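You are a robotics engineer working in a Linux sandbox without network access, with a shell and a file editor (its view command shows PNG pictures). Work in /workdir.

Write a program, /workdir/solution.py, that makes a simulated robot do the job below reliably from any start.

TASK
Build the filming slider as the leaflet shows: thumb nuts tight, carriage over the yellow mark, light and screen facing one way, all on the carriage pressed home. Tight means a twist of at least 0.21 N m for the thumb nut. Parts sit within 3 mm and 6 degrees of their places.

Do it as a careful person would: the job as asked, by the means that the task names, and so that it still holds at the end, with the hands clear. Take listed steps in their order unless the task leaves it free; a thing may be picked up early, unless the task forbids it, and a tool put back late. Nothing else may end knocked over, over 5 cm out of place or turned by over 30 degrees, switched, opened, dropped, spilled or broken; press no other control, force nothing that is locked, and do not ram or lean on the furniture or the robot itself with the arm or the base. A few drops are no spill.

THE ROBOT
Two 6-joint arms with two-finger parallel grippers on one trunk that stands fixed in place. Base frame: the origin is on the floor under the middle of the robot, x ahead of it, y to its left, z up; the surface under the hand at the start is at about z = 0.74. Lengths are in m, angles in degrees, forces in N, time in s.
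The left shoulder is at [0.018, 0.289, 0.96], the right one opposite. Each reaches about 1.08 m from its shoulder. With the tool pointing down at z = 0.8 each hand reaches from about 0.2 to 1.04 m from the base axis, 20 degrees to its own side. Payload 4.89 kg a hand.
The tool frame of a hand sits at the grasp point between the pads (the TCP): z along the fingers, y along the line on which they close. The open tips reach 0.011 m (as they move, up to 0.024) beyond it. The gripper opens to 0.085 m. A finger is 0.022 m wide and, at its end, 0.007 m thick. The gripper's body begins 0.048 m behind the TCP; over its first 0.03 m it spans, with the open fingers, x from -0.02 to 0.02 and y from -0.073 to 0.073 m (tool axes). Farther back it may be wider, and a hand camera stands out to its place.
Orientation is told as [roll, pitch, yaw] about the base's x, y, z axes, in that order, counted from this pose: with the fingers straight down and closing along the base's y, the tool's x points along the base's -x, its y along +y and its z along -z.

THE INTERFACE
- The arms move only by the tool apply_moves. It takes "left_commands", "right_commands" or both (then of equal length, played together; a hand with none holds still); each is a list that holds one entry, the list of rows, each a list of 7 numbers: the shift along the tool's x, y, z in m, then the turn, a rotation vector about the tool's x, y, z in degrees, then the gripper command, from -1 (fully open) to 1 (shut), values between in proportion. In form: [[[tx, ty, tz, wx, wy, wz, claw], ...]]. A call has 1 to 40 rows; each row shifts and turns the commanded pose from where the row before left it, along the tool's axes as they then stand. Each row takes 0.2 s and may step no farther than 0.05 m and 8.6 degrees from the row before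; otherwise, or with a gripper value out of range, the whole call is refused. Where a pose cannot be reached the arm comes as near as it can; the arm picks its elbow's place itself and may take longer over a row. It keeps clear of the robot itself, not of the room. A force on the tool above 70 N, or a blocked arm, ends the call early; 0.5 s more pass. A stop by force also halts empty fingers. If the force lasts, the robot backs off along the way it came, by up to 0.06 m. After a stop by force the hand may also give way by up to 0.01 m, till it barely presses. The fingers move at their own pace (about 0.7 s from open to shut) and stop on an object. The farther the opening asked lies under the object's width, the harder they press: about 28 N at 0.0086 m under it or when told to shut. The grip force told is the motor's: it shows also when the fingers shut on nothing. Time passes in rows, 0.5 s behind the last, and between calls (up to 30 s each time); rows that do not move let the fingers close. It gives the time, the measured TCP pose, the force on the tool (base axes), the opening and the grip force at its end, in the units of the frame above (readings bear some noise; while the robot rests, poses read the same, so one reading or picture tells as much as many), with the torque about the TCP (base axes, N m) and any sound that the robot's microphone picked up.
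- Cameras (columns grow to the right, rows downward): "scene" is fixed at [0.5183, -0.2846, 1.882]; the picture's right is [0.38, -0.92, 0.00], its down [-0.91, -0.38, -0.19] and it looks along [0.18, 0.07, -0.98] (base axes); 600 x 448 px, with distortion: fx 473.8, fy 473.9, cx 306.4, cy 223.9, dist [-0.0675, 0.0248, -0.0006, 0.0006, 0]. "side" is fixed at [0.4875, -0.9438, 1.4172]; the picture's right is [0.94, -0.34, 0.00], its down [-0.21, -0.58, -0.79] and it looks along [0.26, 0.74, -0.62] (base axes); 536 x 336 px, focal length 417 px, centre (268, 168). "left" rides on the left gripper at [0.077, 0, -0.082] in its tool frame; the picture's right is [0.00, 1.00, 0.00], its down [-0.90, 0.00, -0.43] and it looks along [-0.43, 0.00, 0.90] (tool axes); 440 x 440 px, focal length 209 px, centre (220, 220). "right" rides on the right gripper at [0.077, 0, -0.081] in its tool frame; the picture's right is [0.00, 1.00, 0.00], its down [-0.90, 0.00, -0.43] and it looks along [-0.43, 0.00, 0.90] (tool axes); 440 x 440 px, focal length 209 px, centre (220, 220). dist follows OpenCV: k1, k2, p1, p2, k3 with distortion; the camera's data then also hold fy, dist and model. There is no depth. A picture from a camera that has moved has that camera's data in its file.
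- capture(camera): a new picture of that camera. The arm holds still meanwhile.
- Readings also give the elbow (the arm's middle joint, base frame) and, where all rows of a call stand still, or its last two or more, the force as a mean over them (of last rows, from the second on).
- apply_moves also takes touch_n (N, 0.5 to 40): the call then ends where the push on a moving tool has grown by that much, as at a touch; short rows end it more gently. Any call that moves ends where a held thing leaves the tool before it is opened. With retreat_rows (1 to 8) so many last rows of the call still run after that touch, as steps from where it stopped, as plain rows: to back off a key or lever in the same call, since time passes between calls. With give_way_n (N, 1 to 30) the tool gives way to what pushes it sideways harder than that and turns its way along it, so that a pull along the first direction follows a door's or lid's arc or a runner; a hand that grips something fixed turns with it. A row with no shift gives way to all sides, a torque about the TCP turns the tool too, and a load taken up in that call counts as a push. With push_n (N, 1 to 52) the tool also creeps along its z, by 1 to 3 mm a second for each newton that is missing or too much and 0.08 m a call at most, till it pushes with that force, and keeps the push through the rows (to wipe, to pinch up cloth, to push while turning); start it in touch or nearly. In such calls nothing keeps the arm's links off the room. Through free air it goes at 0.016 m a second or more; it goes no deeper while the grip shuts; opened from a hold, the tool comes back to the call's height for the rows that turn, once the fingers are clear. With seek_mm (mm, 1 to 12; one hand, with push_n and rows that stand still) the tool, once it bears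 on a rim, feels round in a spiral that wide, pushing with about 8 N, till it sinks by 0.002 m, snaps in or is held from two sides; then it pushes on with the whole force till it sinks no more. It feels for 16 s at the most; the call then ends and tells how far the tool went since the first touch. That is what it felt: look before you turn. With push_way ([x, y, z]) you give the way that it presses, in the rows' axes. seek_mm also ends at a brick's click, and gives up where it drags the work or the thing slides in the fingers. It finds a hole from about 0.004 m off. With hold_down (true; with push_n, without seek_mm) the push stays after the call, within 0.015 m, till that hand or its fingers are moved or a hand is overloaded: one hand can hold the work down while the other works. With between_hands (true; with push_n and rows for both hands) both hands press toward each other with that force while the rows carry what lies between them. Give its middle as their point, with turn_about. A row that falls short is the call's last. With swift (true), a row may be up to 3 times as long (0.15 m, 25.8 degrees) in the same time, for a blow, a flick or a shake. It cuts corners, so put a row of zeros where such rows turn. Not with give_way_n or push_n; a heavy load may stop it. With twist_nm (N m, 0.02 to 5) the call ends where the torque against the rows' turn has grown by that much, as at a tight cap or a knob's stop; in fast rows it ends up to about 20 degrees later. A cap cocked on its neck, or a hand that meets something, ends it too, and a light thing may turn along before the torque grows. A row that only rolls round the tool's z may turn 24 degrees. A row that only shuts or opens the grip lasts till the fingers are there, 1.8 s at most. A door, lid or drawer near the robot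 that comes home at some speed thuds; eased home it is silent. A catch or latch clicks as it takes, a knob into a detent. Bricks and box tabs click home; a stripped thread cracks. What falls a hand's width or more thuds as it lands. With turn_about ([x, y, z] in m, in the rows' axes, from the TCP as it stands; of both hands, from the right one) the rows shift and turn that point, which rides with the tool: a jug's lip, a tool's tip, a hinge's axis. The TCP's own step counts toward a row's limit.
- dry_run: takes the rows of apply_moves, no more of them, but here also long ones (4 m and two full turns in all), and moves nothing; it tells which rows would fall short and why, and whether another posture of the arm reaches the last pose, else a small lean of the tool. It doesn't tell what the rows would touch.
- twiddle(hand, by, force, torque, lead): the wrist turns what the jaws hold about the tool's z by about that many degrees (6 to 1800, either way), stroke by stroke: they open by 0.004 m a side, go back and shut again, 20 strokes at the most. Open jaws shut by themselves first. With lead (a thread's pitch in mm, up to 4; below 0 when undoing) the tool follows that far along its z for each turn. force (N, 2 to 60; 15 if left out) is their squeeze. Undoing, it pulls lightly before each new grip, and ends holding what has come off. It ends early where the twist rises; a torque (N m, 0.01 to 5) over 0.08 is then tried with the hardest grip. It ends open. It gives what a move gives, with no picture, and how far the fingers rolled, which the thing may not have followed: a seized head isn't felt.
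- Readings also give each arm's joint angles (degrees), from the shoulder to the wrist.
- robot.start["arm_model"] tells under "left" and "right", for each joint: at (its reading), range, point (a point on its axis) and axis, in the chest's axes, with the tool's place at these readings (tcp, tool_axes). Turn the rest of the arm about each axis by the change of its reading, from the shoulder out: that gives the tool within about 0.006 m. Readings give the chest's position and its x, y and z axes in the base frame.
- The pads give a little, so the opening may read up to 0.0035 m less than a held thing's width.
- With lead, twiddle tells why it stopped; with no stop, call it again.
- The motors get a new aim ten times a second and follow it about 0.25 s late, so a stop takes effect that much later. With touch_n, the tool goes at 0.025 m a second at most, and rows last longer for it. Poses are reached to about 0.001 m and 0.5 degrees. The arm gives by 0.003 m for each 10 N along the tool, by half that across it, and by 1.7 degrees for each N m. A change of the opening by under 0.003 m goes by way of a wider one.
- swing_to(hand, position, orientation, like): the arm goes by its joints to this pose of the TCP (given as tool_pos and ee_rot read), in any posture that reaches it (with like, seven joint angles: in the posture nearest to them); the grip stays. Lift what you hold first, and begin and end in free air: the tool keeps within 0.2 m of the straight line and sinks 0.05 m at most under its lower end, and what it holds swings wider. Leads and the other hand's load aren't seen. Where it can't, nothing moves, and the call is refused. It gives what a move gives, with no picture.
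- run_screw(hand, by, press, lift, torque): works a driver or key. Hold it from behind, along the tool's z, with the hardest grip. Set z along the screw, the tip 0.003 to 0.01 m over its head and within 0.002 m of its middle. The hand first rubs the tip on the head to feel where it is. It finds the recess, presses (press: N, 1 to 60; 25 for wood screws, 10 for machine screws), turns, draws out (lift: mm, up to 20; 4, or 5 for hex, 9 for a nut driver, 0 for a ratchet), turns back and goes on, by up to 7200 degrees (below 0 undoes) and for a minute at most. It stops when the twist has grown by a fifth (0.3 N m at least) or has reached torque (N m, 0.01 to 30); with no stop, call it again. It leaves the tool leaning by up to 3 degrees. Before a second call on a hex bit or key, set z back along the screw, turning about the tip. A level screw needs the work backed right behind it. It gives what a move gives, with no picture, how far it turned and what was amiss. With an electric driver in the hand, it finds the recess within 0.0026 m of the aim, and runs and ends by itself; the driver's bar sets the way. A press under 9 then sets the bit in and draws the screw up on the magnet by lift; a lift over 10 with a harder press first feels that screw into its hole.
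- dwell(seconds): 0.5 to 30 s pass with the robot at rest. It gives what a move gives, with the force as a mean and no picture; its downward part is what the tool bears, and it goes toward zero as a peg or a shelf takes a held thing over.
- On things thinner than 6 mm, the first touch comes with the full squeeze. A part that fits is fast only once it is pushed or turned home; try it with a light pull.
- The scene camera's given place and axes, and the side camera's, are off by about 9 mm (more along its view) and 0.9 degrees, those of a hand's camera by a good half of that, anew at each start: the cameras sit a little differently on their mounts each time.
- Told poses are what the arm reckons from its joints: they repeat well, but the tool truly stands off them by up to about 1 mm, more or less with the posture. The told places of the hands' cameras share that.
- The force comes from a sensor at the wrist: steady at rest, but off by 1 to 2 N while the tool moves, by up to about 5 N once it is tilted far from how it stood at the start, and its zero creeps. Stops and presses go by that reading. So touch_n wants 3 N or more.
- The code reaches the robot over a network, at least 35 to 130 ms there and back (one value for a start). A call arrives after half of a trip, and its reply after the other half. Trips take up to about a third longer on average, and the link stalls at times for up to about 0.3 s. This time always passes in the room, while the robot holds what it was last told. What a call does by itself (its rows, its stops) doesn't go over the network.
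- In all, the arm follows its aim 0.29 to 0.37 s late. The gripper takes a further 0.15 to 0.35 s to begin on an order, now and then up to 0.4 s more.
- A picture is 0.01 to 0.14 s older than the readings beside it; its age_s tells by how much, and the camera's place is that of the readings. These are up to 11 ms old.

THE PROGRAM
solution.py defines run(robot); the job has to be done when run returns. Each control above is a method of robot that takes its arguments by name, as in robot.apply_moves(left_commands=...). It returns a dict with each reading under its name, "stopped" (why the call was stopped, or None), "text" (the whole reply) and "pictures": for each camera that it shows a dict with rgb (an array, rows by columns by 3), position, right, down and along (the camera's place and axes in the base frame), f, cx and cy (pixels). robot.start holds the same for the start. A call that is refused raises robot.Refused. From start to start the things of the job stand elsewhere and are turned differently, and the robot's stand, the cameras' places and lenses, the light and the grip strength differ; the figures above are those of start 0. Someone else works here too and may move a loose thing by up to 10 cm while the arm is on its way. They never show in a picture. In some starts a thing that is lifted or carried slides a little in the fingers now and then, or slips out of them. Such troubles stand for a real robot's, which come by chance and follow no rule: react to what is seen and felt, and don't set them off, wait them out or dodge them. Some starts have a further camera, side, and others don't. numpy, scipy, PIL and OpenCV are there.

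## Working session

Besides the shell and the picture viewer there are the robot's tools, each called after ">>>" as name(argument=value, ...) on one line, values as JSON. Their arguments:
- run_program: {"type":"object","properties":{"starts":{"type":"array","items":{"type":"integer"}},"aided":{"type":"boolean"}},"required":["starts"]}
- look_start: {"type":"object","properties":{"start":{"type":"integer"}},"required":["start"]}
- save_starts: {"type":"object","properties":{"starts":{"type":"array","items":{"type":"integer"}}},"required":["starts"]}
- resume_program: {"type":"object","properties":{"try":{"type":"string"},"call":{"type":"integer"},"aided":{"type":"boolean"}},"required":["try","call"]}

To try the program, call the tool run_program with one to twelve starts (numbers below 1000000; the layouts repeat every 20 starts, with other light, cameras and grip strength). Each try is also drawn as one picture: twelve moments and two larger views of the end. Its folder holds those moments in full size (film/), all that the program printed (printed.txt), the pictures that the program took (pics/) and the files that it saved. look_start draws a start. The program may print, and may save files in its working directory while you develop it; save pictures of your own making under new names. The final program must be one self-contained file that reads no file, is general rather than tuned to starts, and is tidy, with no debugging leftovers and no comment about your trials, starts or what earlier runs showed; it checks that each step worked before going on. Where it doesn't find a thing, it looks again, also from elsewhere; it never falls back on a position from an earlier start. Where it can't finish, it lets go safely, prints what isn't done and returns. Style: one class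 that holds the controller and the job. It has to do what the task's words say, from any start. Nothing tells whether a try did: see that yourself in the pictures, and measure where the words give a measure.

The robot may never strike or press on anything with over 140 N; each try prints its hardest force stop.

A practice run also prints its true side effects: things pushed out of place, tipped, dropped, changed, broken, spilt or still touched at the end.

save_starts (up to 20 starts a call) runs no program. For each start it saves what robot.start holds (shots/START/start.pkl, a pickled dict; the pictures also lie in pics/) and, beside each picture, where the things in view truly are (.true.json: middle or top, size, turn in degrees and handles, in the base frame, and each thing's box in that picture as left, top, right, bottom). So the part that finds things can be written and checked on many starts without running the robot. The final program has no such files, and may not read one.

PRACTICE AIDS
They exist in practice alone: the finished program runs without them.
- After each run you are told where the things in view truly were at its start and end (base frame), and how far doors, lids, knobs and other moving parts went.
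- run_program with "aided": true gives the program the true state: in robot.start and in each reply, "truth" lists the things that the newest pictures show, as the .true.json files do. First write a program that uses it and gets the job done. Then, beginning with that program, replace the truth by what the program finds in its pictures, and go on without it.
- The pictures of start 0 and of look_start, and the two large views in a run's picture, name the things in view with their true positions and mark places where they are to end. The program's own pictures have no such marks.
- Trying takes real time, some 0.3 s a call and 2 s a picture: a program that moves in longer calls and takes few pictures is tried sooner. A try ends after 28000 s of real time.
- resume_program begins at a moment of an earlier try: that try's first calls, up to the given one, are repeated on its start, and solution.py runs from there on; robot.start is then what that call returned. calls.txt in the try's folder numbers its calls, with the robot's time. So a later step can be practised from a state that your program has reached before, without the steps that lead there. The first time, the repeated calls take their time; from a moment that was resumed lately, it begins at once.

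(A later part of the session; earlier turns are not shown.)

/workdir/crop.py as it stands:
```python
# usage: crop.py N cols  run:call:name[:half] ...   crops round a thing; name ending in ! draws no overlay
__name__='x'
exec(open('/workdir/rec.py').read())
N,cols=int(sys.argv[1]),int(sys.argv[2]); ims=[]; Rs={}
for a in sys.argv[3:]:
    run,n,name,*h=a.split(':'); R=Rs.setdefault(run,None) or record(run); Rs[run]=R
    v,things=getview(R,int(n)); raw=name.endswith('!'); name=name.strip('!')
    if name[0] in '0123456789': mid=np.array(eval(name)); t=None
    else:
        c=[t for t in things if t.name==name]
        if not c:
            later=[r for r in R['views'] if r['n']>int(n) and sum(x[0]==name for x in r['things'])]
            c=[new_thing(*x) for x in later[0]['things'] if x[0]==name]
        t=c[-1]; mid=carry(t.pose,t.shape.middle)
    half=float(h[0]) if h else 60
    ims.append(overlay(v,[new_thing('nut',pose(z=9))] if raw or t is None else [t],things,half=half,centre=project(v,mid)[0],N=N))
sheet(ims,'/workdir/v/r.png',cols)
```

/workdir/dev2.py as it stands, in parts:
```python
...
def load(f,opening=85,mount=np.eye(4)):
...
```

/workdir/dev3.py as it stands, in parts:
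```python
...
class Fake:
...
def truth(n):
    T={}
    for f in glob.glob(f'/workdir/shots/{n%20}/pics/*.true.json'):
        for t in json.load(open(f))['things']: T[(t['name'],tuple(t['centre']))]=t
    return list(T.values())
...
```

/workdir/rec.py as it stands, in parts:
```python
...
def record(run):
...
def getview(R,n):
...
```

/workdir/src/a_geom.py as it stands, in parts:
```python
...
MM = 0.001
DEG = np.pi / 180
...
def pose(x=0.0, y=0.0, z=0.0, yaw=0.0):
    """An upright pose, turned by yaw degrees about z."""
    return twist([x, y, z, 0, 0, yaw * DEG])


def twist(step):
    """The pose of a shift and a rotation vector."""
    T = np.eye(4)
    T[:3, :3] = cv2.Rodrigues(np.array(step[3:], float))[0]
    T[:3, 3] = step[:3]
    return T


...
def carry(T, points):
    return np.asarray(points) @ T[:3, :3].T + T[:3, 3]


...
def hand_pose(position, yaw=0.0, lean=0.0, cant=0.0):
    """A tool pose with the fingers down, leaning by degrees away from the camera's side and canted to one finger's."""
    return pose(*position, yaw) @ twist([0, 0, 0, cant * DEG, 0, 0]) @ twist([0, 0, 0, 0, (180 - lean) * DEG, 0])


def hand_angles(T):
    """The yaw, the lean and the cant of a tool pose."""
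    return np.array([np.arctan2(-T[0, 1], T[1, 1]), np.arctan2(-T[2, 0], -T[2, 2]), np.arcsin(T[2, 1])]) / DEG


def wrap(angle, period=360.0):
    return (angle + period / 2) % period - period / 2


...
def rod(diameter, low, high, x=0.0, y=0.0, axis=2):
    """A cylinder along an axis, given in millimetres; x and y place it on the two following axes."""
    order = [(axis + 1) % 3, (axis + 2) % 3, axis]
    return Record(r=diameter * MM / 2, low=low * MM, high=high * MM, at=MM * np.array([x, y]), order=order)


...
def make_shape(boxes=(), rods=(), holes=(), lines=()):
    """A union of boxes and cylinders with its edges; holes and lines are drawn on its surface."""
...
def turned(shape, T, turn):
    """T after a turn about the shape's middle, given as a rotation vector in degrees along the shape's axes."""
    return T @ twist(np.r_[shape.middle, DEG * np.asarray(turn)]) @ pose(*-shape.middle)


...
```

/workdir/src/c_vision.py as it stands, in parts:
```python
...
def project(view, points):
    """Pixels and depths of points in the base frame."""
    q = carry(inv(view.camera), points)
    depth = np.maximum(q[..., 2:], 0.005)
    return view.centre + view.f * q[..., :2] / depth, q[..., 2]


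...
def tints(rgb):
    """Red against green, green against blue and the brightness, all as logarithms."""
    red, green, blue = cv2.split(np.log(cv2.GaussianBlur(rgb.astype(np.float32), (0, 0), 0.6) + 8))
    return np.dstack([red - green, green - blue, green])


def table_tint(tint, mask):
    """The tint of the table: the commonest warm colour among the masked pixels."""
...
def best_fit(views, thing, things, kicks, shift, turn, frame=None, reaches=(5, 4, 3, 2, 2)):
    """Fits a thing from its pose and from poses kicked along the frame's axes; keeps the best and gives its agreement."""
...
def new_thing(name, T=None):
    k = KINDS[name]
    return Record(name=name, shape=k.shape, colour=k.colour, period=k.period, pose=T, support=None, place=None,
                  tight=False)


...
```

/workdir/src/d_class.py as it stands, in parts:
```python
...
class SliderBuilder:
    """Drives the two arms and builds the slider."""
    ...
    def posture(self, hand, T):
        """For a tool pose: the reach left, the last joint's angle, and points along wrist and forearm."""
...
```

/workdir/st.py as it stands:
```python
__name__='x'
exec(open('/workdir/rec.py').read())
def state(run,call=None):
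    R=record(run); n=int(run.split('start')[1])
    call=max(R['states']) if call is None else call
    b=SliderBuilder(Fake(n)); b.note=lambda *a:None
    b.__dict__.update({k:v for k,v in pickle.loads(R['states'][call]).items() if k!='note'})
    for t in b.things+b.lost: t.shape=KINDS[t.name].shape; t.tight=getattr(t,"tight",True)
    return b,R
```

View /workdir/v/r.png

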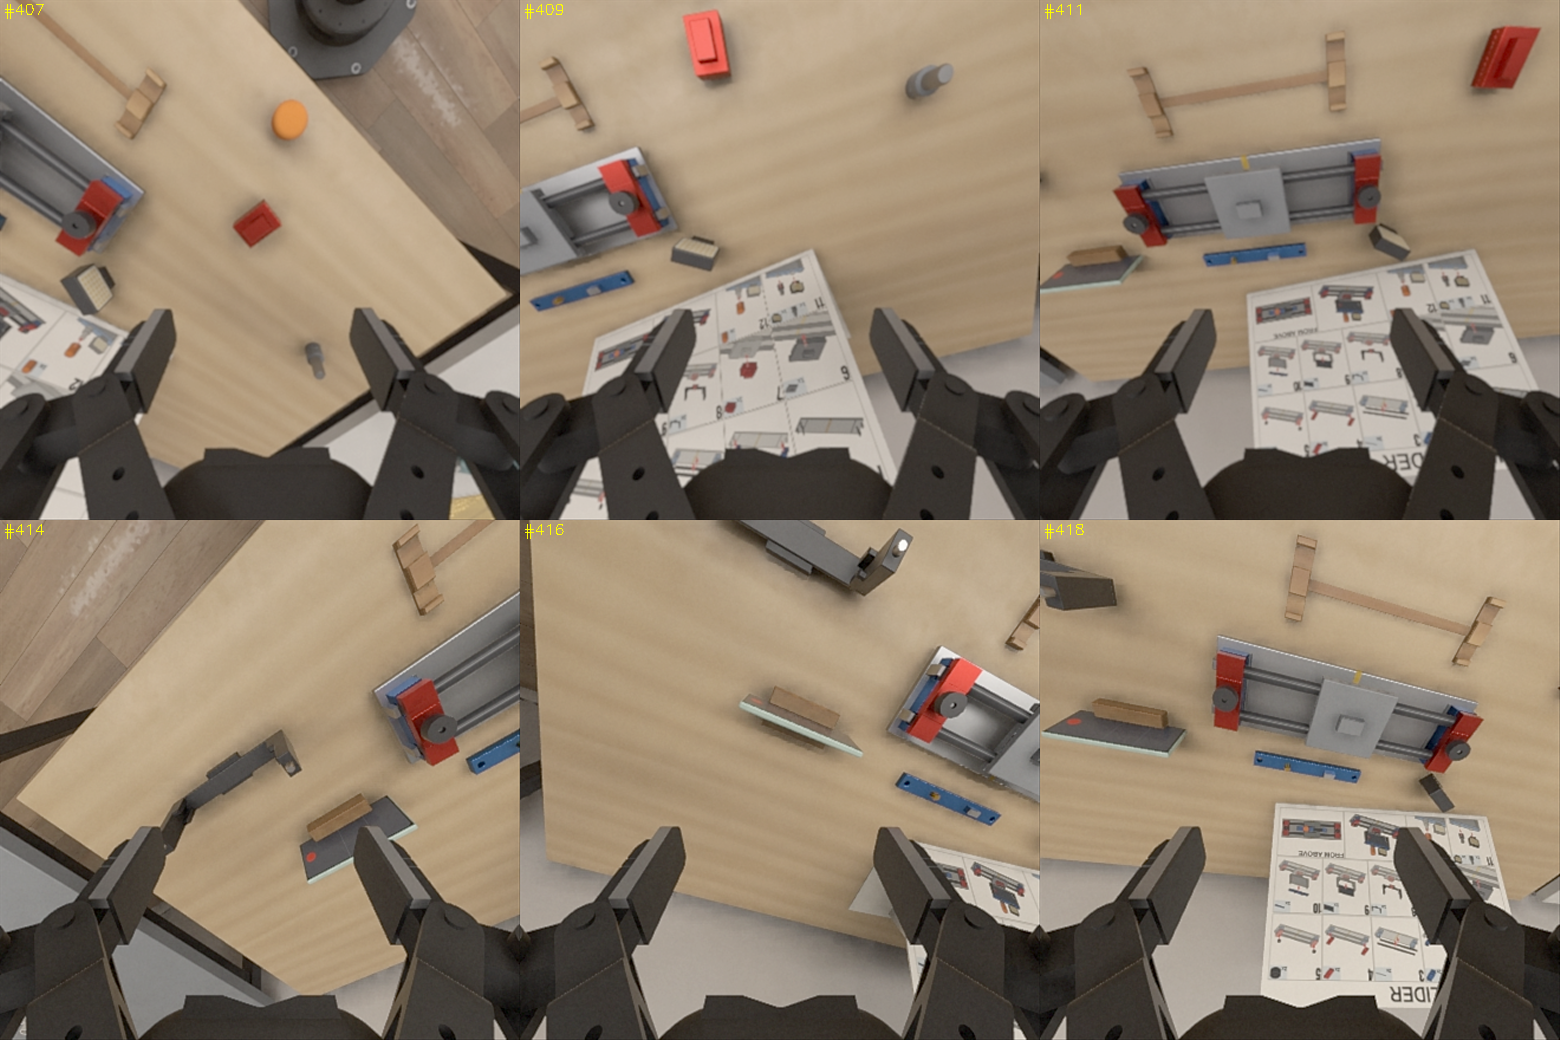

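```bash
cd /workdir && grep -v "^   " runs/021_start6/log.txt | grep -v "^review\|^sight\|^hold\|^match\|^grasped\|^found" | head -70
```

```text
bed rating 0.5704
calibrated (0.8694 0.9201 0.766 0.9 0.8046 0.9027 0.919 0.8908 0.8187 0.7634 0.7513 0.8785 0.8499 0.7457)
TEST microphone
DROPPED microphone 0.7145 13 18 (0.6158 -0.07426 0.9577)
MISHAP dropped the microphone
CHECKPOINT 44
hunt microphone 0.1893 (0.398 0.4869 0.7539) (0.6158 -0.07426 0.9577)
located 0.07344 0.2593 (0.2502 0.4305 0.7539) (1 6.888e-17 1.408e-15) 8.993e-15
located 0.4474 0.8356 (0.6438 0.03565 0.7673) (0.06129 -0.9981 0.0005992) 0.01325
CHECKPOINT 71
RELAY microphone right (-37.44 -37.47 6.486) (60 52.5 0) (1 180 52.5 3) 5.743 (0.7096 0.02712) (0 0 1)
put down [0.24 0.16 1.11 | 0.07 -0.23 0.03]
RESULT microphone True 0
TEST windscreen
DROPPED windscreen 0.3042 4 9 (0.7605 0.2869 1.001)
MISHAP dropped the windscreen
CHECKPOINT 105
hunt windscreen 0.6143 (0.7877 0.3607 0.7402) (0.7605 0.2869 1.001)
located 0.6783 0.9081 (0.7874 0.3602 0.7597) (1.732e-15 -1.361e-15 1) 1.666e-13
RESULT windscreen True 0
TEST phone
facing 0.5447
DROPPED phone 0.4013 4 9 (0.7066 -0.2087 0.945)
MISHAP dropped the phone
CHECKPOINT 141
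hunt phone 0.449 (0.7698 -0.3027 0.7441) (0.7066 -0.2087 0.945)
located 0.6542 0.7918 (0.8028 -0.2867 0.7543) (-0.006724 -0.9498 -0.3126) -0.001164
CHECKPOINT 161
MISHAP the phone cannot be set upright
CHECKPOINT 163
CHECKPOINT 177
MISHAP the phone cannot be set upright
CHECKPOINT 179
CHECKPOINT 193
MISHAP the phone cannot be set upright
RESULT phone False 2
TEST light
facing 0.5045
DROPPED light 0.5798 8 13 (0.6659 0.02419 0.9571)
MISHAP dropped the light
CHECKPOINT 211
hunt light 0.34 (0.3582 -0.5967 0.7679) (0.6659 0.02419 0.9571)
located 0.02826 0.2137 (0.4762 -0.7001 0.7662) (-1.506e-15 -1.095e-15 1) 2.109e-14
located 0.2997 0.7557 (0.6671 0.1566 0.7618) (-0.0735 -0.9473 0.3118) 1.338e-05
located 0.1472 0.2944 (0.6265 0.009619 0.7849) (-0.9899 -0.05563 -0.1304) 0.01327
MISHAP the light was not found again
CHECKPOINT 246
hunt light 0.3322 (0.3934 0.5031 0.7679) (0.6659 0.02419 0.9571)
located 0.07442 0.2477 (0.5657 0.6081 0.7678) (-0.2512 -0.1683 0.9532) -0.003391
located 0.28 0.7115 (0.6674 0.1562 0.7616) (-0.08019 -0.9526 0.2934) 5.899e-05
located 0.1414 0.2687 (0.6141 0.03739 0.7673) (0.1429 -0.975 -0.1701) 0.008308
MISHAP the light was not found again
CHECKPOINT 282
hunt light 0.3437 (0.3934 0.5027 0.7679) (0.6659 0.02419 0.9571)
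located 0.04729 0.1956 (0.3337 0.4544 0.7662) (-1.532e-16 3.971e-15 1) -1.321e-14
located 0.2409 0.567 (0.6669 0.1564 0.7612) (0.2515 -0.9678 0.01284) 0.003474
located 0.1423 0.2608 (0.6114 0.0162 0.785) (0.6311 -0.2799 0.7235) 0.01239
MISHAP the light was not found again
RESULT light False 2
TEST nut
DROPPED nut 0.7143 8 13 (0.6163 -0.2129 0.8322)
MISHAP dropped the nut
CHECKPOINT 331
hunt nut 0.5223 (0.5723 -0.3736 0.7402) (0.6163 -0.2129 0.8322)
located 0.5971 0.7851 (0.5721 -0.3731 0.7438) (0.006124 -0.02906 -0.9996) -0.00516
CHECKPOINT 351
RELAY nut right (0.7829 28.38 -0.5287) (-90 -60 7.017e-15) (0 180 210 -3.5) 13.5 (0.5896 -0.3712) (-1 0 6.123e-17)
put down [1.14 -0.51 -0.58 | -0.12 -0.02 -0.14]
RELAY nut right (90 -45 0) (-0 45 0) (0 0 45 -1.5) 9.281 (0.5896 -0.3629) (0 0 1)
put down [0.50 -0.49 1.29 | -0.03 -0.20 0.23]
```

```bash
cd /workdir && python3 crop.py 380 4 021_start1:59:0.626,-0.205,0.76:70 021_start1:61:0.626,-0.205,0.76:70 021_start1:63:0.626,-0.205,0.76:70 021_start1:154:phone:220 021_start6:157:0.8,-0.287,0.754:120 021_start6:159:0.8,-0.287,0.754:120 021_start6:233:0.667,0.156,0.762:70 021_start6:235:0.667,0.156,0.762:70 021_start6:347:0.572,-0.373,0.748:40 021_start6:349:0.572,-0.373,0.748:40 021_start1:299:0.663,0.061,0.759:60 021_start1:301:0.663,0.061,0.759:60 2>&1 | tail -5
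```

```text
(no output)
```

View /workdir/v/r.png

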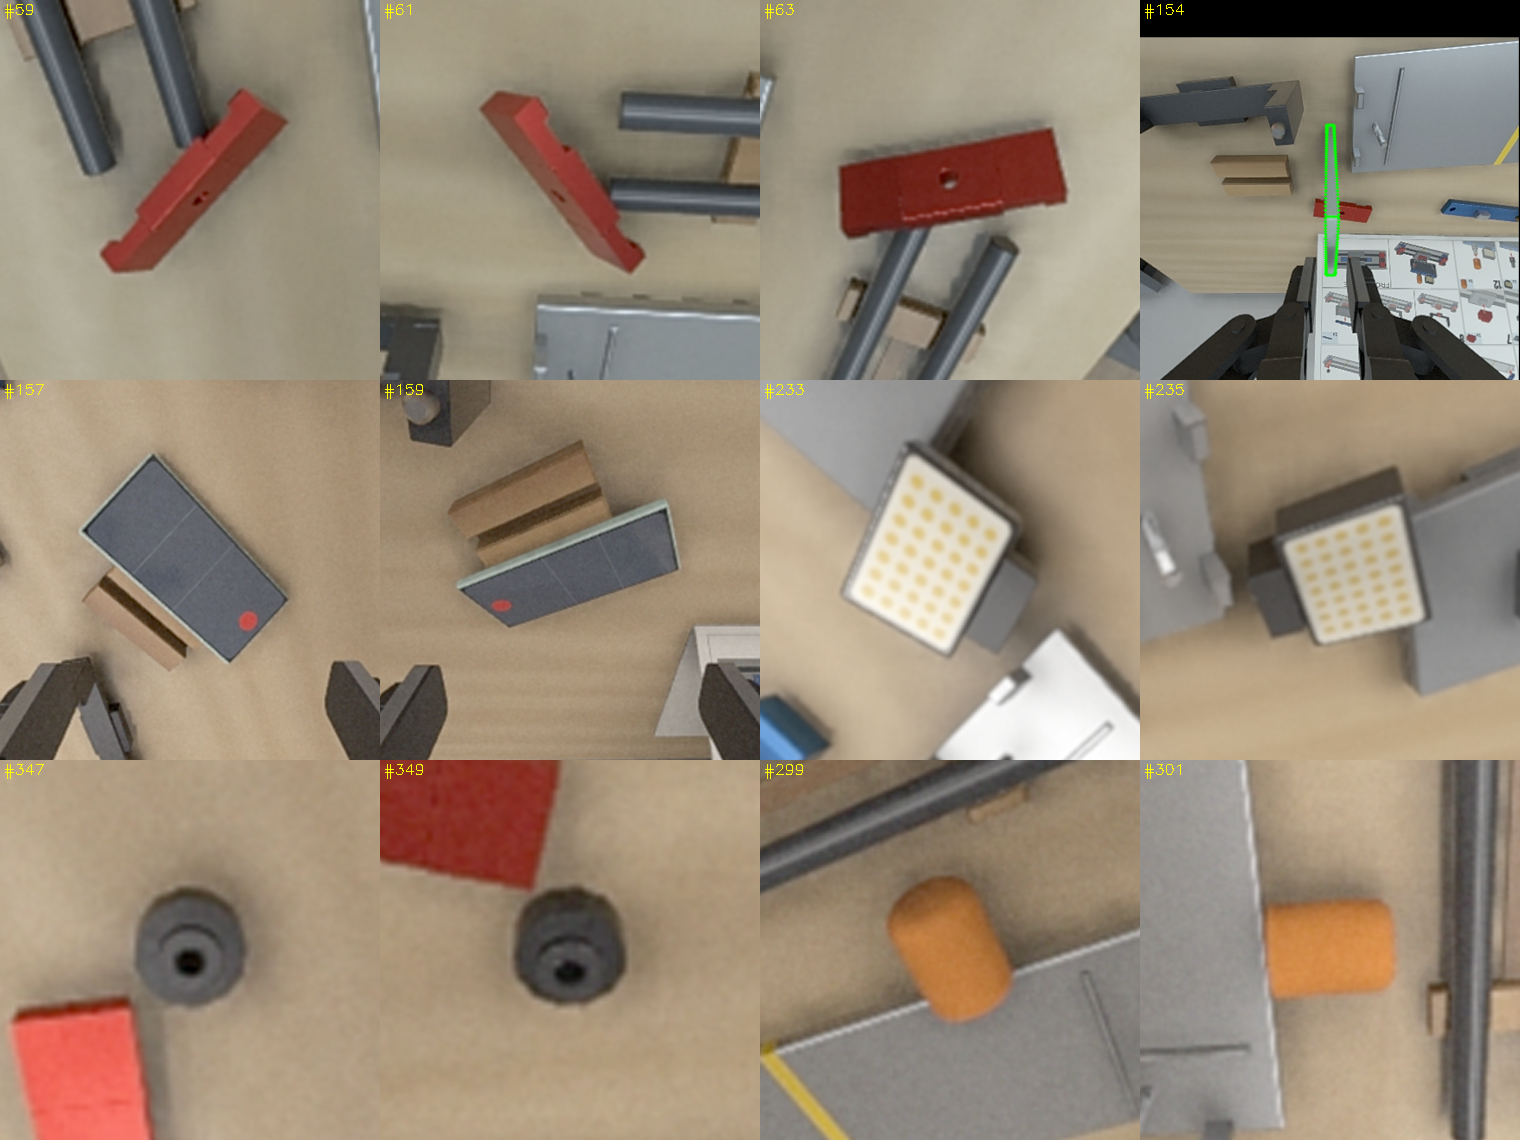

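```bash
cd /workdir && grep -n "did not get there" -B8 runs/021_start*/log.txt | cut -c1-260 | head -50; python3 - <<'E'
import pickle,numpy as np
np.set_printoptions(suppress=True,precision=3)
s=pickle.load(open('/workdir/shots/0/start.pkl','rb'))
m=s['arm_model']['right']
for k,v in m.items(): print(k,np.array(v))
E
cat dev3.py | head -60
```

```text
runs/021_start4/log.txt-454-   #266 685.2 apply l 6 {'touch_n': 7} (0.4761 -0.2016 0.7743) F (0.2 -1 -0.5) T (0.12 -0.01 0.01) w 0.0235 0.1 
runs/021_start4/log.txt-455-   #267 686.2 apply l 1  (0.476 -0.202 0.7757) F (0.4 -0.9 -0.7) T (0.12 0.03 -0.02) w 0.0235 0.1 
runs/021_start4/log.txt-456-   #268 687.7 apply l 2  (0.4759 -0.202 0.7753) F (0 -0.8 -0.8) T (0.12 -0.01 -0.03) w 0.0121 40.1 
runs/021_start4/log.txt-457-   #269 look left 
runs/021_start4/log.txt-458-match (0.7973 114)
runs/021_start4/log.txt-459-grasped 0.0121 [0.00 -0.31 -0.03 | -0.22 -0.00 -0.00] [0.29 -0.46 0.07 | -0.21 0.18 0.10]
runs/021_start4/log.txt-460-   #270 689.5 apply l 5  (0.476 -0.2018 0.8108) F (0.1 -0.5 -1.6) T (0.07 -0.03 -0.05) w 0.0121 39.6 
runs/021_start4/log.txt-461-   #271 695.5 apply l 31  (0.4761 -0.2114 0.844) F (1.1 -1.7 -1.5) T (0.15 0.08 0.13) w 0.0121 40.4 
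runs/021_start4/log.txt:462:MISHAP the left arm did not get there
at [-16.73  -1.49   0.   109.39 107.92  90.   -16.75]
range [[-170.  170.]
 [ -95.  112.]
 [   0.    0.]
 [   2.  164.]
 [ -66.  273.]
 [-170.  170.]
 [-175.  175.]]
point [[ 0.06  -0.42   0.   ]
 [ 0.1   -0.288  0.   ]
 [ 0.1   -0.288  0.   ]
 [ 0.051 -0.41   0.425]
 [ 0.409 -0.517  0.304]
 [ 0.445 -0.396  0.304]
 [ 0.541 -0.425  0.204]]
axis [[ 0.     0.     1.   ]
 [ 0.288  0.958  0.   ]
 [ 0.     0.     0.   ]
 [ 0.288  0.958  0.   ]
 [-0.288 -0.958  0.   ]
 [-0.958  0.288 -0.   ]
 [ 0.    -0.    -1.   ]]
slides [False False False False False False False]
tcp [ 0.541 -0.425  0.062]
tool_axes [[-1. -0. -0.]
 [-0.  1. -0.]
 [ 0. -0. -1.]]
import json,glob,sys,pickle,time
exec(open('/workdir/dev2.py').read())
exec(compile(open('/workdir/src/d_class.py').read()+open('/workdir/src/e_job.py').read(),'class','exec'))
class Fake:
    def __init__(s,n): s.start=pickle.load(open(f'/workdir/shots/{n%20}/start.pkl','rb'))
def truth(n):
    T={}
    for f in glob.glob(f'/workdir/shots/{n%20}/pics/*.true.json'):
        for t in json.load(open(f))['things']: T[(t['name'],tuple(t['centre']))]=t
    return list(T.values())
def mkview(b,d,opening=85):
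    v=Record(**d); v.camera=v.told@b.mounts[v.hand]; v.channels=edge_channels(v.rgb); v.gripper=gripper_shape(opening)
    v.open=~grow(silhouette(v,v.gripper,v.tool),6)
    t=tints(v.rgb); tt=table_tint(t,v.open)
    if tt is not None: b.tint[v.hand]=tt
    v.colours=colour_maps(t-b.tint[v.hand]); return v
def offline(n,run='006'):
    b=SliderBuilder(Fake(n))
    bed,ds=pickle.load(open(f'/workdir/runs/{run}_start{n}/survey.pkl','rb'))
    b.bed.pose=bed; b.things=[b.bed]; b.note=lambda *a:None
    return b,[mkview(b,d) for d in ds]
def report(b,n):
    tr=truth(n); out=[]
    for t in b.things:
        c=[x for x in tr if NAMES.get(x['name'])==t.name]
        m=carry(t.pose,t.shape.middle)
        if not c: out.append('%s %s %.0f'%(t.name,np.round(m,3),yaw_of(t.pose))); continue
        x=min(c,key=lambda x:norm(m[:2]-x['centre'][:2]))
        out.append('%s %s y%.1f r%.2f'%(t.name,np.round((m-x['centre'])*1000,1),wrap(yaw_of(t.pose)-x['yaw'],t.period or 1) if t.period else 0,getattr(t,'score',0)))
    print('\n'.join(out))
```

```bash
cd /workdir && grep -n "RELAY\|MISHAP\|TEST\|RESULT\|located" runs/021_start4/log.txt | cut -c1-200; sed -n 461,475p runs/021_start4/log.txt | cut -c1-330; sed -n 270,273p runs/021_start4/calls.txt | cut -c1-400; ls runs/021_start4 runs/021_start4/film
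```

```text
49:TEST rail
70:MISHAP dropped the rail
111:located 0.4605 0.6926 (0.5762 0.01371 0.7472) (1.887e-15 -7.705e-18 1) 2.797e-13
113:RESULT rail True 0
114:TEST windscreen
131:MISHAP dropped the windscreen
172:located 0.5141 0.7274 (0.7971 0.1746 0.7567) (-1 -5.062e-18 2.076e-15) 2.565e-14
175:RELAY windscreen left (-1.219 1.225e-13 -2.9e-16) (45 7.017e-15 0) (0 0 90 9) 2.7 (0.7819 0.1631) (-1 0 6.123e-17)
200:RELAY windscreen left (45 -45 2.004e-15) (-40 45 0) (0 0 45 3) 3.094 (0.7957 0.1768) (0 0 1)
228:RESULT windscreen True 0
229:TEST nut
247:MISHAP dropped the nut
288:located 0.609 0.8116 (0.5987 -0.2795 0.7484) (7.311e-16 5.81e-16 1) 1.275e-13
290:RESULT nut True 0
291:TEST microphone
310:MISHAP dropped the microphone
351:located 0.5613 0.7342 (0.6878 0.232 0.7538) (-4.427e-17 1 -2.237e-15) 1.528e-13
354:RELAY microphone left (1.427 22.5 -10) (-80 -67.5 0) (1 180 292.5 3) 5.408 (0.7057 0.2368) (0 0 1)
382:RESULT microphone True 0
383:TEST clamp
401:MISHAP dropped the clamp
442:located 0.6111 0.8318 (0.4837 -0.2 0.7551) (1 2.935e-15 -3.531e-15) 1.606e-13
445:RELAY clamp left (16.61 22.5 -2.023e-13) (180 -67.5 3.167e-31) (1 0 292.5 3) 3.047 (0.4957 -0.2071) (0 1 6.123e-17)
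462:MISHAP the left arm did not get there
508:RELAY clamp left (16.37 22.5 2.802e-13) (-180 -67.5 7.017e-15) (1 0 112.5 3) 3.047 (0.4957 -0.2071) (0 1 6.123e-17)
525:MISHAP the clamp slipped out of the fingers
565:located 0.7213 0.8636 (0.4956 -0.2308 0.7462) (-2.326e-15 5.362e-15 1) 1.938e-13
567:RESULT clamp True 2
   #271 695.5 apply l 31  (0.4761 -0.2114 0.844) F (1.1 -1.7 -1.5) T (0.15 0.08 0.13) w 0.0121 40.4 
MISHAP the left arm did not get there
   #272 699.8 apply l 18  (0.4769 -0.2109 0.9343) F (1 -1.6 -2.1) T (0.15 -0.01 0.09) w 0.0121 40.4 
   #273 706.4 apply l 29  (0.475 -0.2017 0.8251) F (0.3 -0.9 -1.4) T (0.12 0.02 -0.01) w 0.0121 39.2 
   #274 look left 
hold 0.8666 [-0.01 -0.07 0.01 | -0.01 0.01 -0.03]
   #275 708.6 apply l 7  (0.4753 -0.2017 0.8007) F (0.6 -0.7 -1.2) T (0.1 0.05 0) w 0.0121 39.6 
   #276 710.0 apply l 3  (0.4763 -0.2018 0.7947) F (0.5 -1 -1.5) T (0.15 0.04 0.02) w 0.0121 40 
   #277 715.2 apply l 27 {'touch_n': 3.5} (0.4759 -0.2026 0.7751) F (0.9 -1.5 0.2) T (0.19 0.09 0.02) w 0.0121 39.8 stopped in row 23 (left hand): the force on the tool changed by as muc
put down [0.08 0.08 -0.68 | 0.09 0.27 0.01]
   #278 716.9 apply l 2  (0.4759 -0.2026 0.7751) F (0.9 -1 -0.4) T (0.15 0.08 0) w 0.0224 0 
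   #279 718.4 apply l 4  (0.4755 -0.2022 0.8117) F (0.6 -0.8 -1.1) T (0.13 0.02 -0.02) w 0.0224 0.1 
   #280 719.9 apply l 4  (0.4755 -0.2023 0.8519) F (0.5 -1.4 -1.1) T (0.22 0 0.02) w 0.0851 0 
   #281 721.0 apply l 2  (0.4755 -0.2023 0.8519) F (0.6 -0.8 -1) T (0.12 0.02 -0.02) w 0.0851 0 
   #282 722.2 apply r 2  (0.4202 -0.6593 1.038) F (1 0.5 0.9) T (-0.06 0.15 0) w 0.0847 0.1 
270 689.5 s apply_moves
271 695.5 s apply_moves
272 699.8 s apply_moves
273 706.4 s apply_moves
runs/021_start4:
calls.txt
film
film.png
log.txt
pics
printed.txt
record.pkl
solution.py

runs/021_start4/film:
00_0s.png
01_32s.png
02_52s.png
03_107s.png
04_147s.png
05_219s.png
06_260s.png
07_347s.png
08_452s.png
09_573s.png
10_680s.png
11_822s.png
```

```bash
cd /workdir && cat > t27.py <<'E'
exec(open('/workdir/st.py').read())
b=SliderBuilder(Fake(4))
def signed(hand,T):
    p=b.posture(hand,T); h=p.heading*DEG
    across=np.array([-np.sin(h),np.cos(h),0]); ahead=np.cross(T[:3,2],across); ahead/=norm(ahead)
    return np.arctan2(T[:3,1]@ahead,-T[:3,0]@ahead)/DEG, p.roll, p.heading, wrap(hand_angles(T)[0]-p.heading)
for yaw,lean in ((0,0),(30,0),(-170,0),(-179,-20),(-179,-40),(-179,-67.5)):
    print(yaw,lean,np.round(signed('left',hand_pose([0.476,-0.211,0.844],yaw,lean)),1))
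E
python3 t27.py
cat > t28.py <<'E'
exec(open('/workdir/st.py').read())
R=record('021_start6')
vs=[getview(R,n)[0] for n in (347,349,351)]
th=getview(R,351)[1]
res=[]
for d in (13,14,15,16,17):
  for h in (4,5,6,7):
    sh=make_shape(rods=[rod(d,0,h),rod(27.5,h,16.6)],holes=[rod(6.3,0,16.6),rod(6.3,0,0)])
    t=new_thing('nut'); t.shape=sh
    t.pose=pose(0.5721,-0.3731,R['table']+0.0166)@twist([0,0,0,np.pi,0,0])
    s=best_fit(vs,t,[],[],(2,2,0),0)
    res.append((round(s,3),d,h))
print(sorted(res)[::-1][:6])
R=record('021_start4')
ns=[n for n in R['by'] if 0<n]
import re
print([l for l in open('runs/021_start4/log.txt') if 'look' in l][28:48])
E
python3 t28.py; sed -n 160,176p runs/021_start4/log.txt | cut -c1-100
```

```text
0 0 [-46.4  46.4 -46.4  46.4]
30 0 [-76.4  76.4 -46.4  76.4]
-170 0 [ 123.6  123.6  -46.4 -123.6]
-179 -20 [ 129.3  129.3  -51.4 -127.6]
-179 -40 [ 129.9  129.9  -56.4 -122.6]
-179 -67.5 [ 143.7  143.7  -61.5 -117.5]
[(np.float64(0.84), 14, 4), (np.float64(0.836), 14, 5), (np.float64(0.83), 15, 4), (np.float64(0.826), 14, 6), (np.float64(0.819), 15, 6), (np.float64(0.819), 15, 5)]
['   #70 look left \n', '   #75 look left \n', '   #81 look left \n', '   #83 look left \n', '   #85 look left \n', '   #88 look right \n', '   #90 look right \n', '   #92 look right \n', '   #95 look left \n', '   #97 look left \n', '   #99 look left \n', '   #101 look left \n', '   #103 look left \n', '   #108 look left \n', '   #111 look left \n', '   #119 look left \n', '   #121 look left \n', '   #126 look left \n', '   #129 look left \n', '   #137 look left \n']
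review microphone 0.5423
review nut 0.5511
review nut 0.48
review rail 0.47
hunt windscreen 0.536 (0.8176 0.1739 0.7567) (0.7585 0.1751 1.001)
   #93 254.8 apply r 19  (0.42 -0.6583 1.038) F (0.4 -0.2 -0.4) T (0.03 0.06 0) w 0.0851 0 
   #94 260.2 apply l 23  (0.8057 0.1864 0.9017) F (-0.1 -0.2 -0.5) T (0.01 -0.02 0) w 0.0847 0.1 
   #95 look left 
   #96 264.7 apply l 18  (0.7503 0.1816 0.8941) F (-0.4 -0.5 -0.2) T (0.07 -0.06 0.01) w 0.0847 0.1 
   #97 look left 
   #98 269.1 apply l 18  (0.8006 0.1623 0.9025) F (-0.2 -0.2 -0.4) T (0.02 -0.02 0) w 0.0847 0 
   #99 look left 
located 0.5141 0.7274 (0.7971 0.1746 0.7567) (-1 -5.062e-18 2.076e-15) 2.565e-14
found windscreen 0.4758
CHECKPOINT 99
RELAY windscreen left (-1.219 1.225e-13 -2.9e-16) (45 7.017e-15 0) (0 0 90 9) 2.7 (0.7819 0.1631) (-
   #100 290.9 apply l 17  (0.7981 0.1745 0.8665) F (-0.4 -0.2 -0.5) T (0.03 -0.06 0.01) w 0.0847 0 
```

```bash
cd /workdir && cat > t28.py <<'E'
exec(open('/workdir/st.py').read())
for run,ns in (('021_start4',(95,97,99)),('021_start1',(297,299,301))):
    R=record(run)
    vs=[getview(R,n)[0] for n in ns]
    nxt=min(n for n in R['by'] if n>ns[-1])
    T0=[t for t in getview(R,nxt)[1] if t.name=='windscreen'][0].pose
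    for flip in (0,180):
      res=[]
      for d in (26,28,30,33.7):
        for h in (33,34.5,36):
         for top in (39,40):
          sh=make_shape(rods=[rod(33.8,0,h),rod(d,h,top)],holes=[rod(18,0,0)])
          t=new_thing('windscreen'); t.shape=sh
          t.pose=turned(sh,T0,(flip,0,0))
          s=best_fit(vs,t,[],[],2,3)
          res.append((float(round(s,3)),d,h,top))
      print(run,flip,sorted(res)[::-1][:5],[r for r in res if r[1]==33.7][:1])
E
python3 t28.py; python3 crop.py 380 4 021_start4:95:0.797,0.1746,0.757:45 021_start4:97:0.797,0.1746,0.757:45 021_start4:99:0.797,0.1746,0.757:45 021_start1:297:0.663,0.061,0.759:45 021_start4:101:windscreen:70 021_start4:103:windscreen:70 021_start4:119:windscreen:70 021_start4:121:windscreen:70
```

```text
021_start4 0 [(0.604, 33.7, 36, 40), (0.599, 30, 36, 40), (0.597, 30, 33, 40), (0.595, 30, 34.5, 40), (0.589, 28, 36, 40)] [(0.583, 33.7, 33, 39)]
021_start4 180 [(0.651, 33.7, 36, 40), (0.635, 33.7, 33, 40), (0.63, 33.7, 34.5, 40), (0.624, 30, 34.5, 40), (0.621, 30, 36, 40)] [(0.591, 33.7, 33, 39)]
021_start1 0 [(0.596, 33.7, 34.5, 40), (0.588, 30, 33, 40), (0.584, 33.7, 33, 40), (0.577, 33.7, 36, 40), (0.576, 30, 34.5, 40)] [(0.571, 33.7, 33, 39)]
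021_start1 180 [(0.556, 33.7, 33, 40), (0.531, 33.7, 34.5, 40), (0.525, 33.7, 36, 40), (0.524, 33.7, 33, 39), (0.509, 33.7, 34.5, 39)] [(0.524, 33.7, 33, 39)]
```

View /workdir/v/r.png

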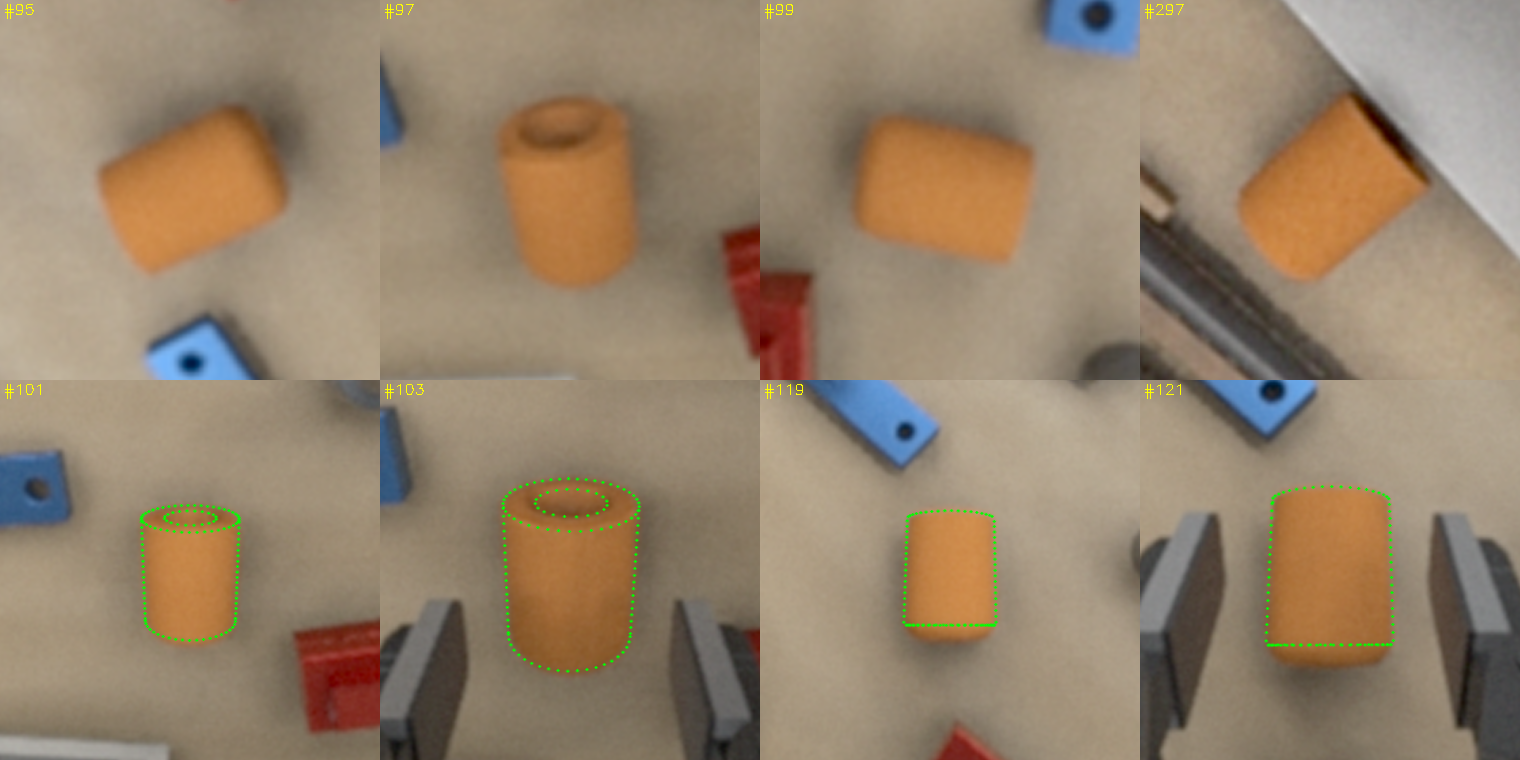

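```bash
cd /workdir && cat > t28.py <<'E'
exec(open('/workdir/st.py').read())
for run,ns in (('021_start4',(95,97,99)),('021_start1',(297,299,301))):
    R=record(run)
    vs=[getview(R,n)[0] for n in ns]
    nxt=min(n for n in R['by'] if n>ns[-1])
    T0=[t for t in getview(R,nxt)[1] if t.name=='windscreen'][0].pose
    for flip in (0,180):
      res=[]
      for d in (22,25,28):
        for h in (38,39,40,41):
         for top in (43,44,45,46):
          sh=make_shape(rods=[rod(33.8,0,h),rod(d,top-0.3,top)],holes=[rod(18,0,0)])
          t=new_thing('windscreen'); t.shape=sh
          t.pose=turned(sh,T0,(flip,0,0))
          s=best_fit(vs,t,[],[],2,3)
          res.append((float(round(s,3)),d,h,top))
      print(run,flip,sorted(res)[::-1][:5])
print([t for t in truth(4) if 'wind' in t['name'] or 'nut' in t['name']])
E
python3 t28.py
```

```text
021_start4 0 [(0.736, 28, 40, 44), (0.729, 25, 40, 45), (0.725, 28, 40, 43), (0.722, 25, 40, 44), (0.722, 22, 40, 45)]
021_start4 180 [(0.735, 22, 41, 43), (0.71, 28, 41, 43), (0.68, 25, 41, 43), (0.638, 25, 40, 43), (0.635, 22, 41, 44)]
021_start1 0 [(0.729, 25, 41, 43), (0.724, 22, 41, 43), (0.716, 25, 40, 43), (0.716, 22, 40, 43), (0.715, 22, 39, 43)]
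021_start1 180 [(0.59, 28, 41, 43), (0.575, 25, 41, 43), (0.56, 22, 41, 43), (0.525, 28, 40, 43), (0.503, 28, 39, 43)]
[{'name': 'thumb nut', 'centre': [0.435, 0.404, 0.748], 'size': [0.028, 0.028, 0.017], 'yaw': -139.0, 'tilt': 0, 'foot_top_z': [0.74, 0.757], 'box': [374, 58, 398, 80]}, {'name': 'thumb nut', 'centre': [0.598, -0.278, 0.748], 'size': [0.028, 0.028, 0.017], 'yaw': 163.0, 'tilt': 0, 'foot_top_z': [0.74, 0.757], 'box': [0, 163, 12, 179]}]
```

```bash
cd /workdir && cat > t28.py <<'E'
exec(open('/workdir/st.py').read())
R=record('021_start6')
for n in (233,235,237):
    v,th=getview(R,n)
    t=tints(v.rgb); d=t-table_tint(t,v.open)
    px=project(v,np.array([0.667,0.1566,0.772]))[0].astype(int)
    w=d[px[1]-8:px[1]+8,px[0]-8:px[0]+8].reshape(-1,3)
    print(n,np.percentile(w,[10,50,90],axis=0).round(2).tolist(), v.rgb[px[1],px[0]], np.percentile(d[v.open][:,2],[50,75,90]))
for run in ('017_start0','017_start4','017_start13','017_start17'):
    R=record(run); k=0
    for n in list(R['by'])[:14]:
        v,_=getview(R,n)
        th=getview(R,list(R['by'])[15])[1]
        L=[t for t in th if t.name=='light'][0]
        eye=carry(inv(L.pose),v.camera[:3,3])
        if eye[1]/norm(eye)<-0.4:
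            pts=carry(L.pose,MM*np.array([[x,-10.7,z] for x in range(-20,21,4) for z in range(20,46,4)]))
            px=np.round(project(v,pts)[0]).astype(int)
            if (px<0).any() or (px>439).any() or not v.open[px[:,1],px[:,0]].all(): continue
            t=tints(v.rgb); d=t-table_tint(t,v.open)
            print(run,n,np.percentile(d[px[:,1],px[:,0]],[10,50,90],axis=0).round(2).tolist())
E
python3 t28.py
```

```text
233 [[-0.13, -0.17, 0.4], [-0.11, -0.11, 0.49], [-0.06, 0.07, 0.53]] [227 213 180] [0.   0.17 0.45]
235 [[-0.11, -0.14, 0.07], [-0.09, -0.07, 0.16], [-0.05, 0.05, 0.22]] [170 157 128] [-0.12  0.02  0.09]
237 [[-0.11, -0.15, 0.26], [-0.1, -0.12, 0.32], [-0.08, -0.09, 0.38]] [193 178 146] [0.02 0.21 0.54]
017_start4 3 [[-0.06, -0.05, -0.16], [-0.04, -0.03, -0.09], [-0.03, -0.01, -0.04]]
017_start4 11 [[-0.06, -0.05, -0.29], [-0.05, -0.03, -0.22], [-0.04, 0.0, -0.17]]
017_start4 15 [[-0.06, -0.08, -0.05], [-0.05, -0.05, 0.02], [-0.03, 0.01, 0.1]]
017_start4 17 [[-0.06, -0.06, -0.3], [-0.05, -0.04, -0.22], [-0.03, -0.01, -0.15]]
017_start4 24 [[-0.06, -0.04, -0.14], [-0.05, -0.02, -0.08], [-0.04, 0.01, -0.01]]
017_start13 4 [[-0.07, -0.07, -0.02], [-0.05, -0.04, 0.06], [-0.04, -0.02, 0.11]]
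017_start13 7 [[-0.07, -0.02, 0.01], [-0.06, 0.01, 0.12], [-0.04, 0.07, 0.2]]
017_start13 11 [[-0.07, -0.06, -0.06], [-0.06, -0.0, 0.02], [-0.05, 0.04, 0.09]]
017_start13 15 [[-0.07, -0.07, -0.01], [-0.05, 0.0, 0.1], [-0.02, 0.11, 0.21]]
017_start13 17 [[-0.08, -0.09, -0.17], [-0.05, 0.02, -0.02], [-0.01, 0.17, 0.08]]
017_start13 26 [[-0.07, -0.08, -0.08], [-0.05, -0.02, 0.02], [-0.04, -0.01, 0.1]]
017_start13 28 [[-0.08, -0.05, 0.08], [-0.06, -0.02, 0.19], [-0.05, 0.03, 0.27]]
017_start17 3 [[-0.07, -0.08, -0.1], [-0.06, -0.05, -0.01], [-0.05, -0.03, 0.03]]
017_start17 4 [[-0.07, -0.07, -0.11], [-0.06, -0.04, -0.04], [-0.05, -0.02, 0.04]]
017_start17 7 [[-0.07, -0.05, -0.03], [-0.06, -0.03, 0.04], [-0.05, -0.01, 0.08]]
017_start17 11 [[-0.07, -0.08, -0.15], [-0.05, -0.04, -0.08], [-0.04, -0.01, 0.0]]
017_start17 15 [[-0.08, -0.1, -0.0], [-0.06, -0.07, 0.09], [-0.05, -0.04, 0.15]]
017_start17 24 [[-0.07, -0.05, -0.07], [-0.06, -0.03, -0.01], [-0.04, -0.01, 0.04]]
```

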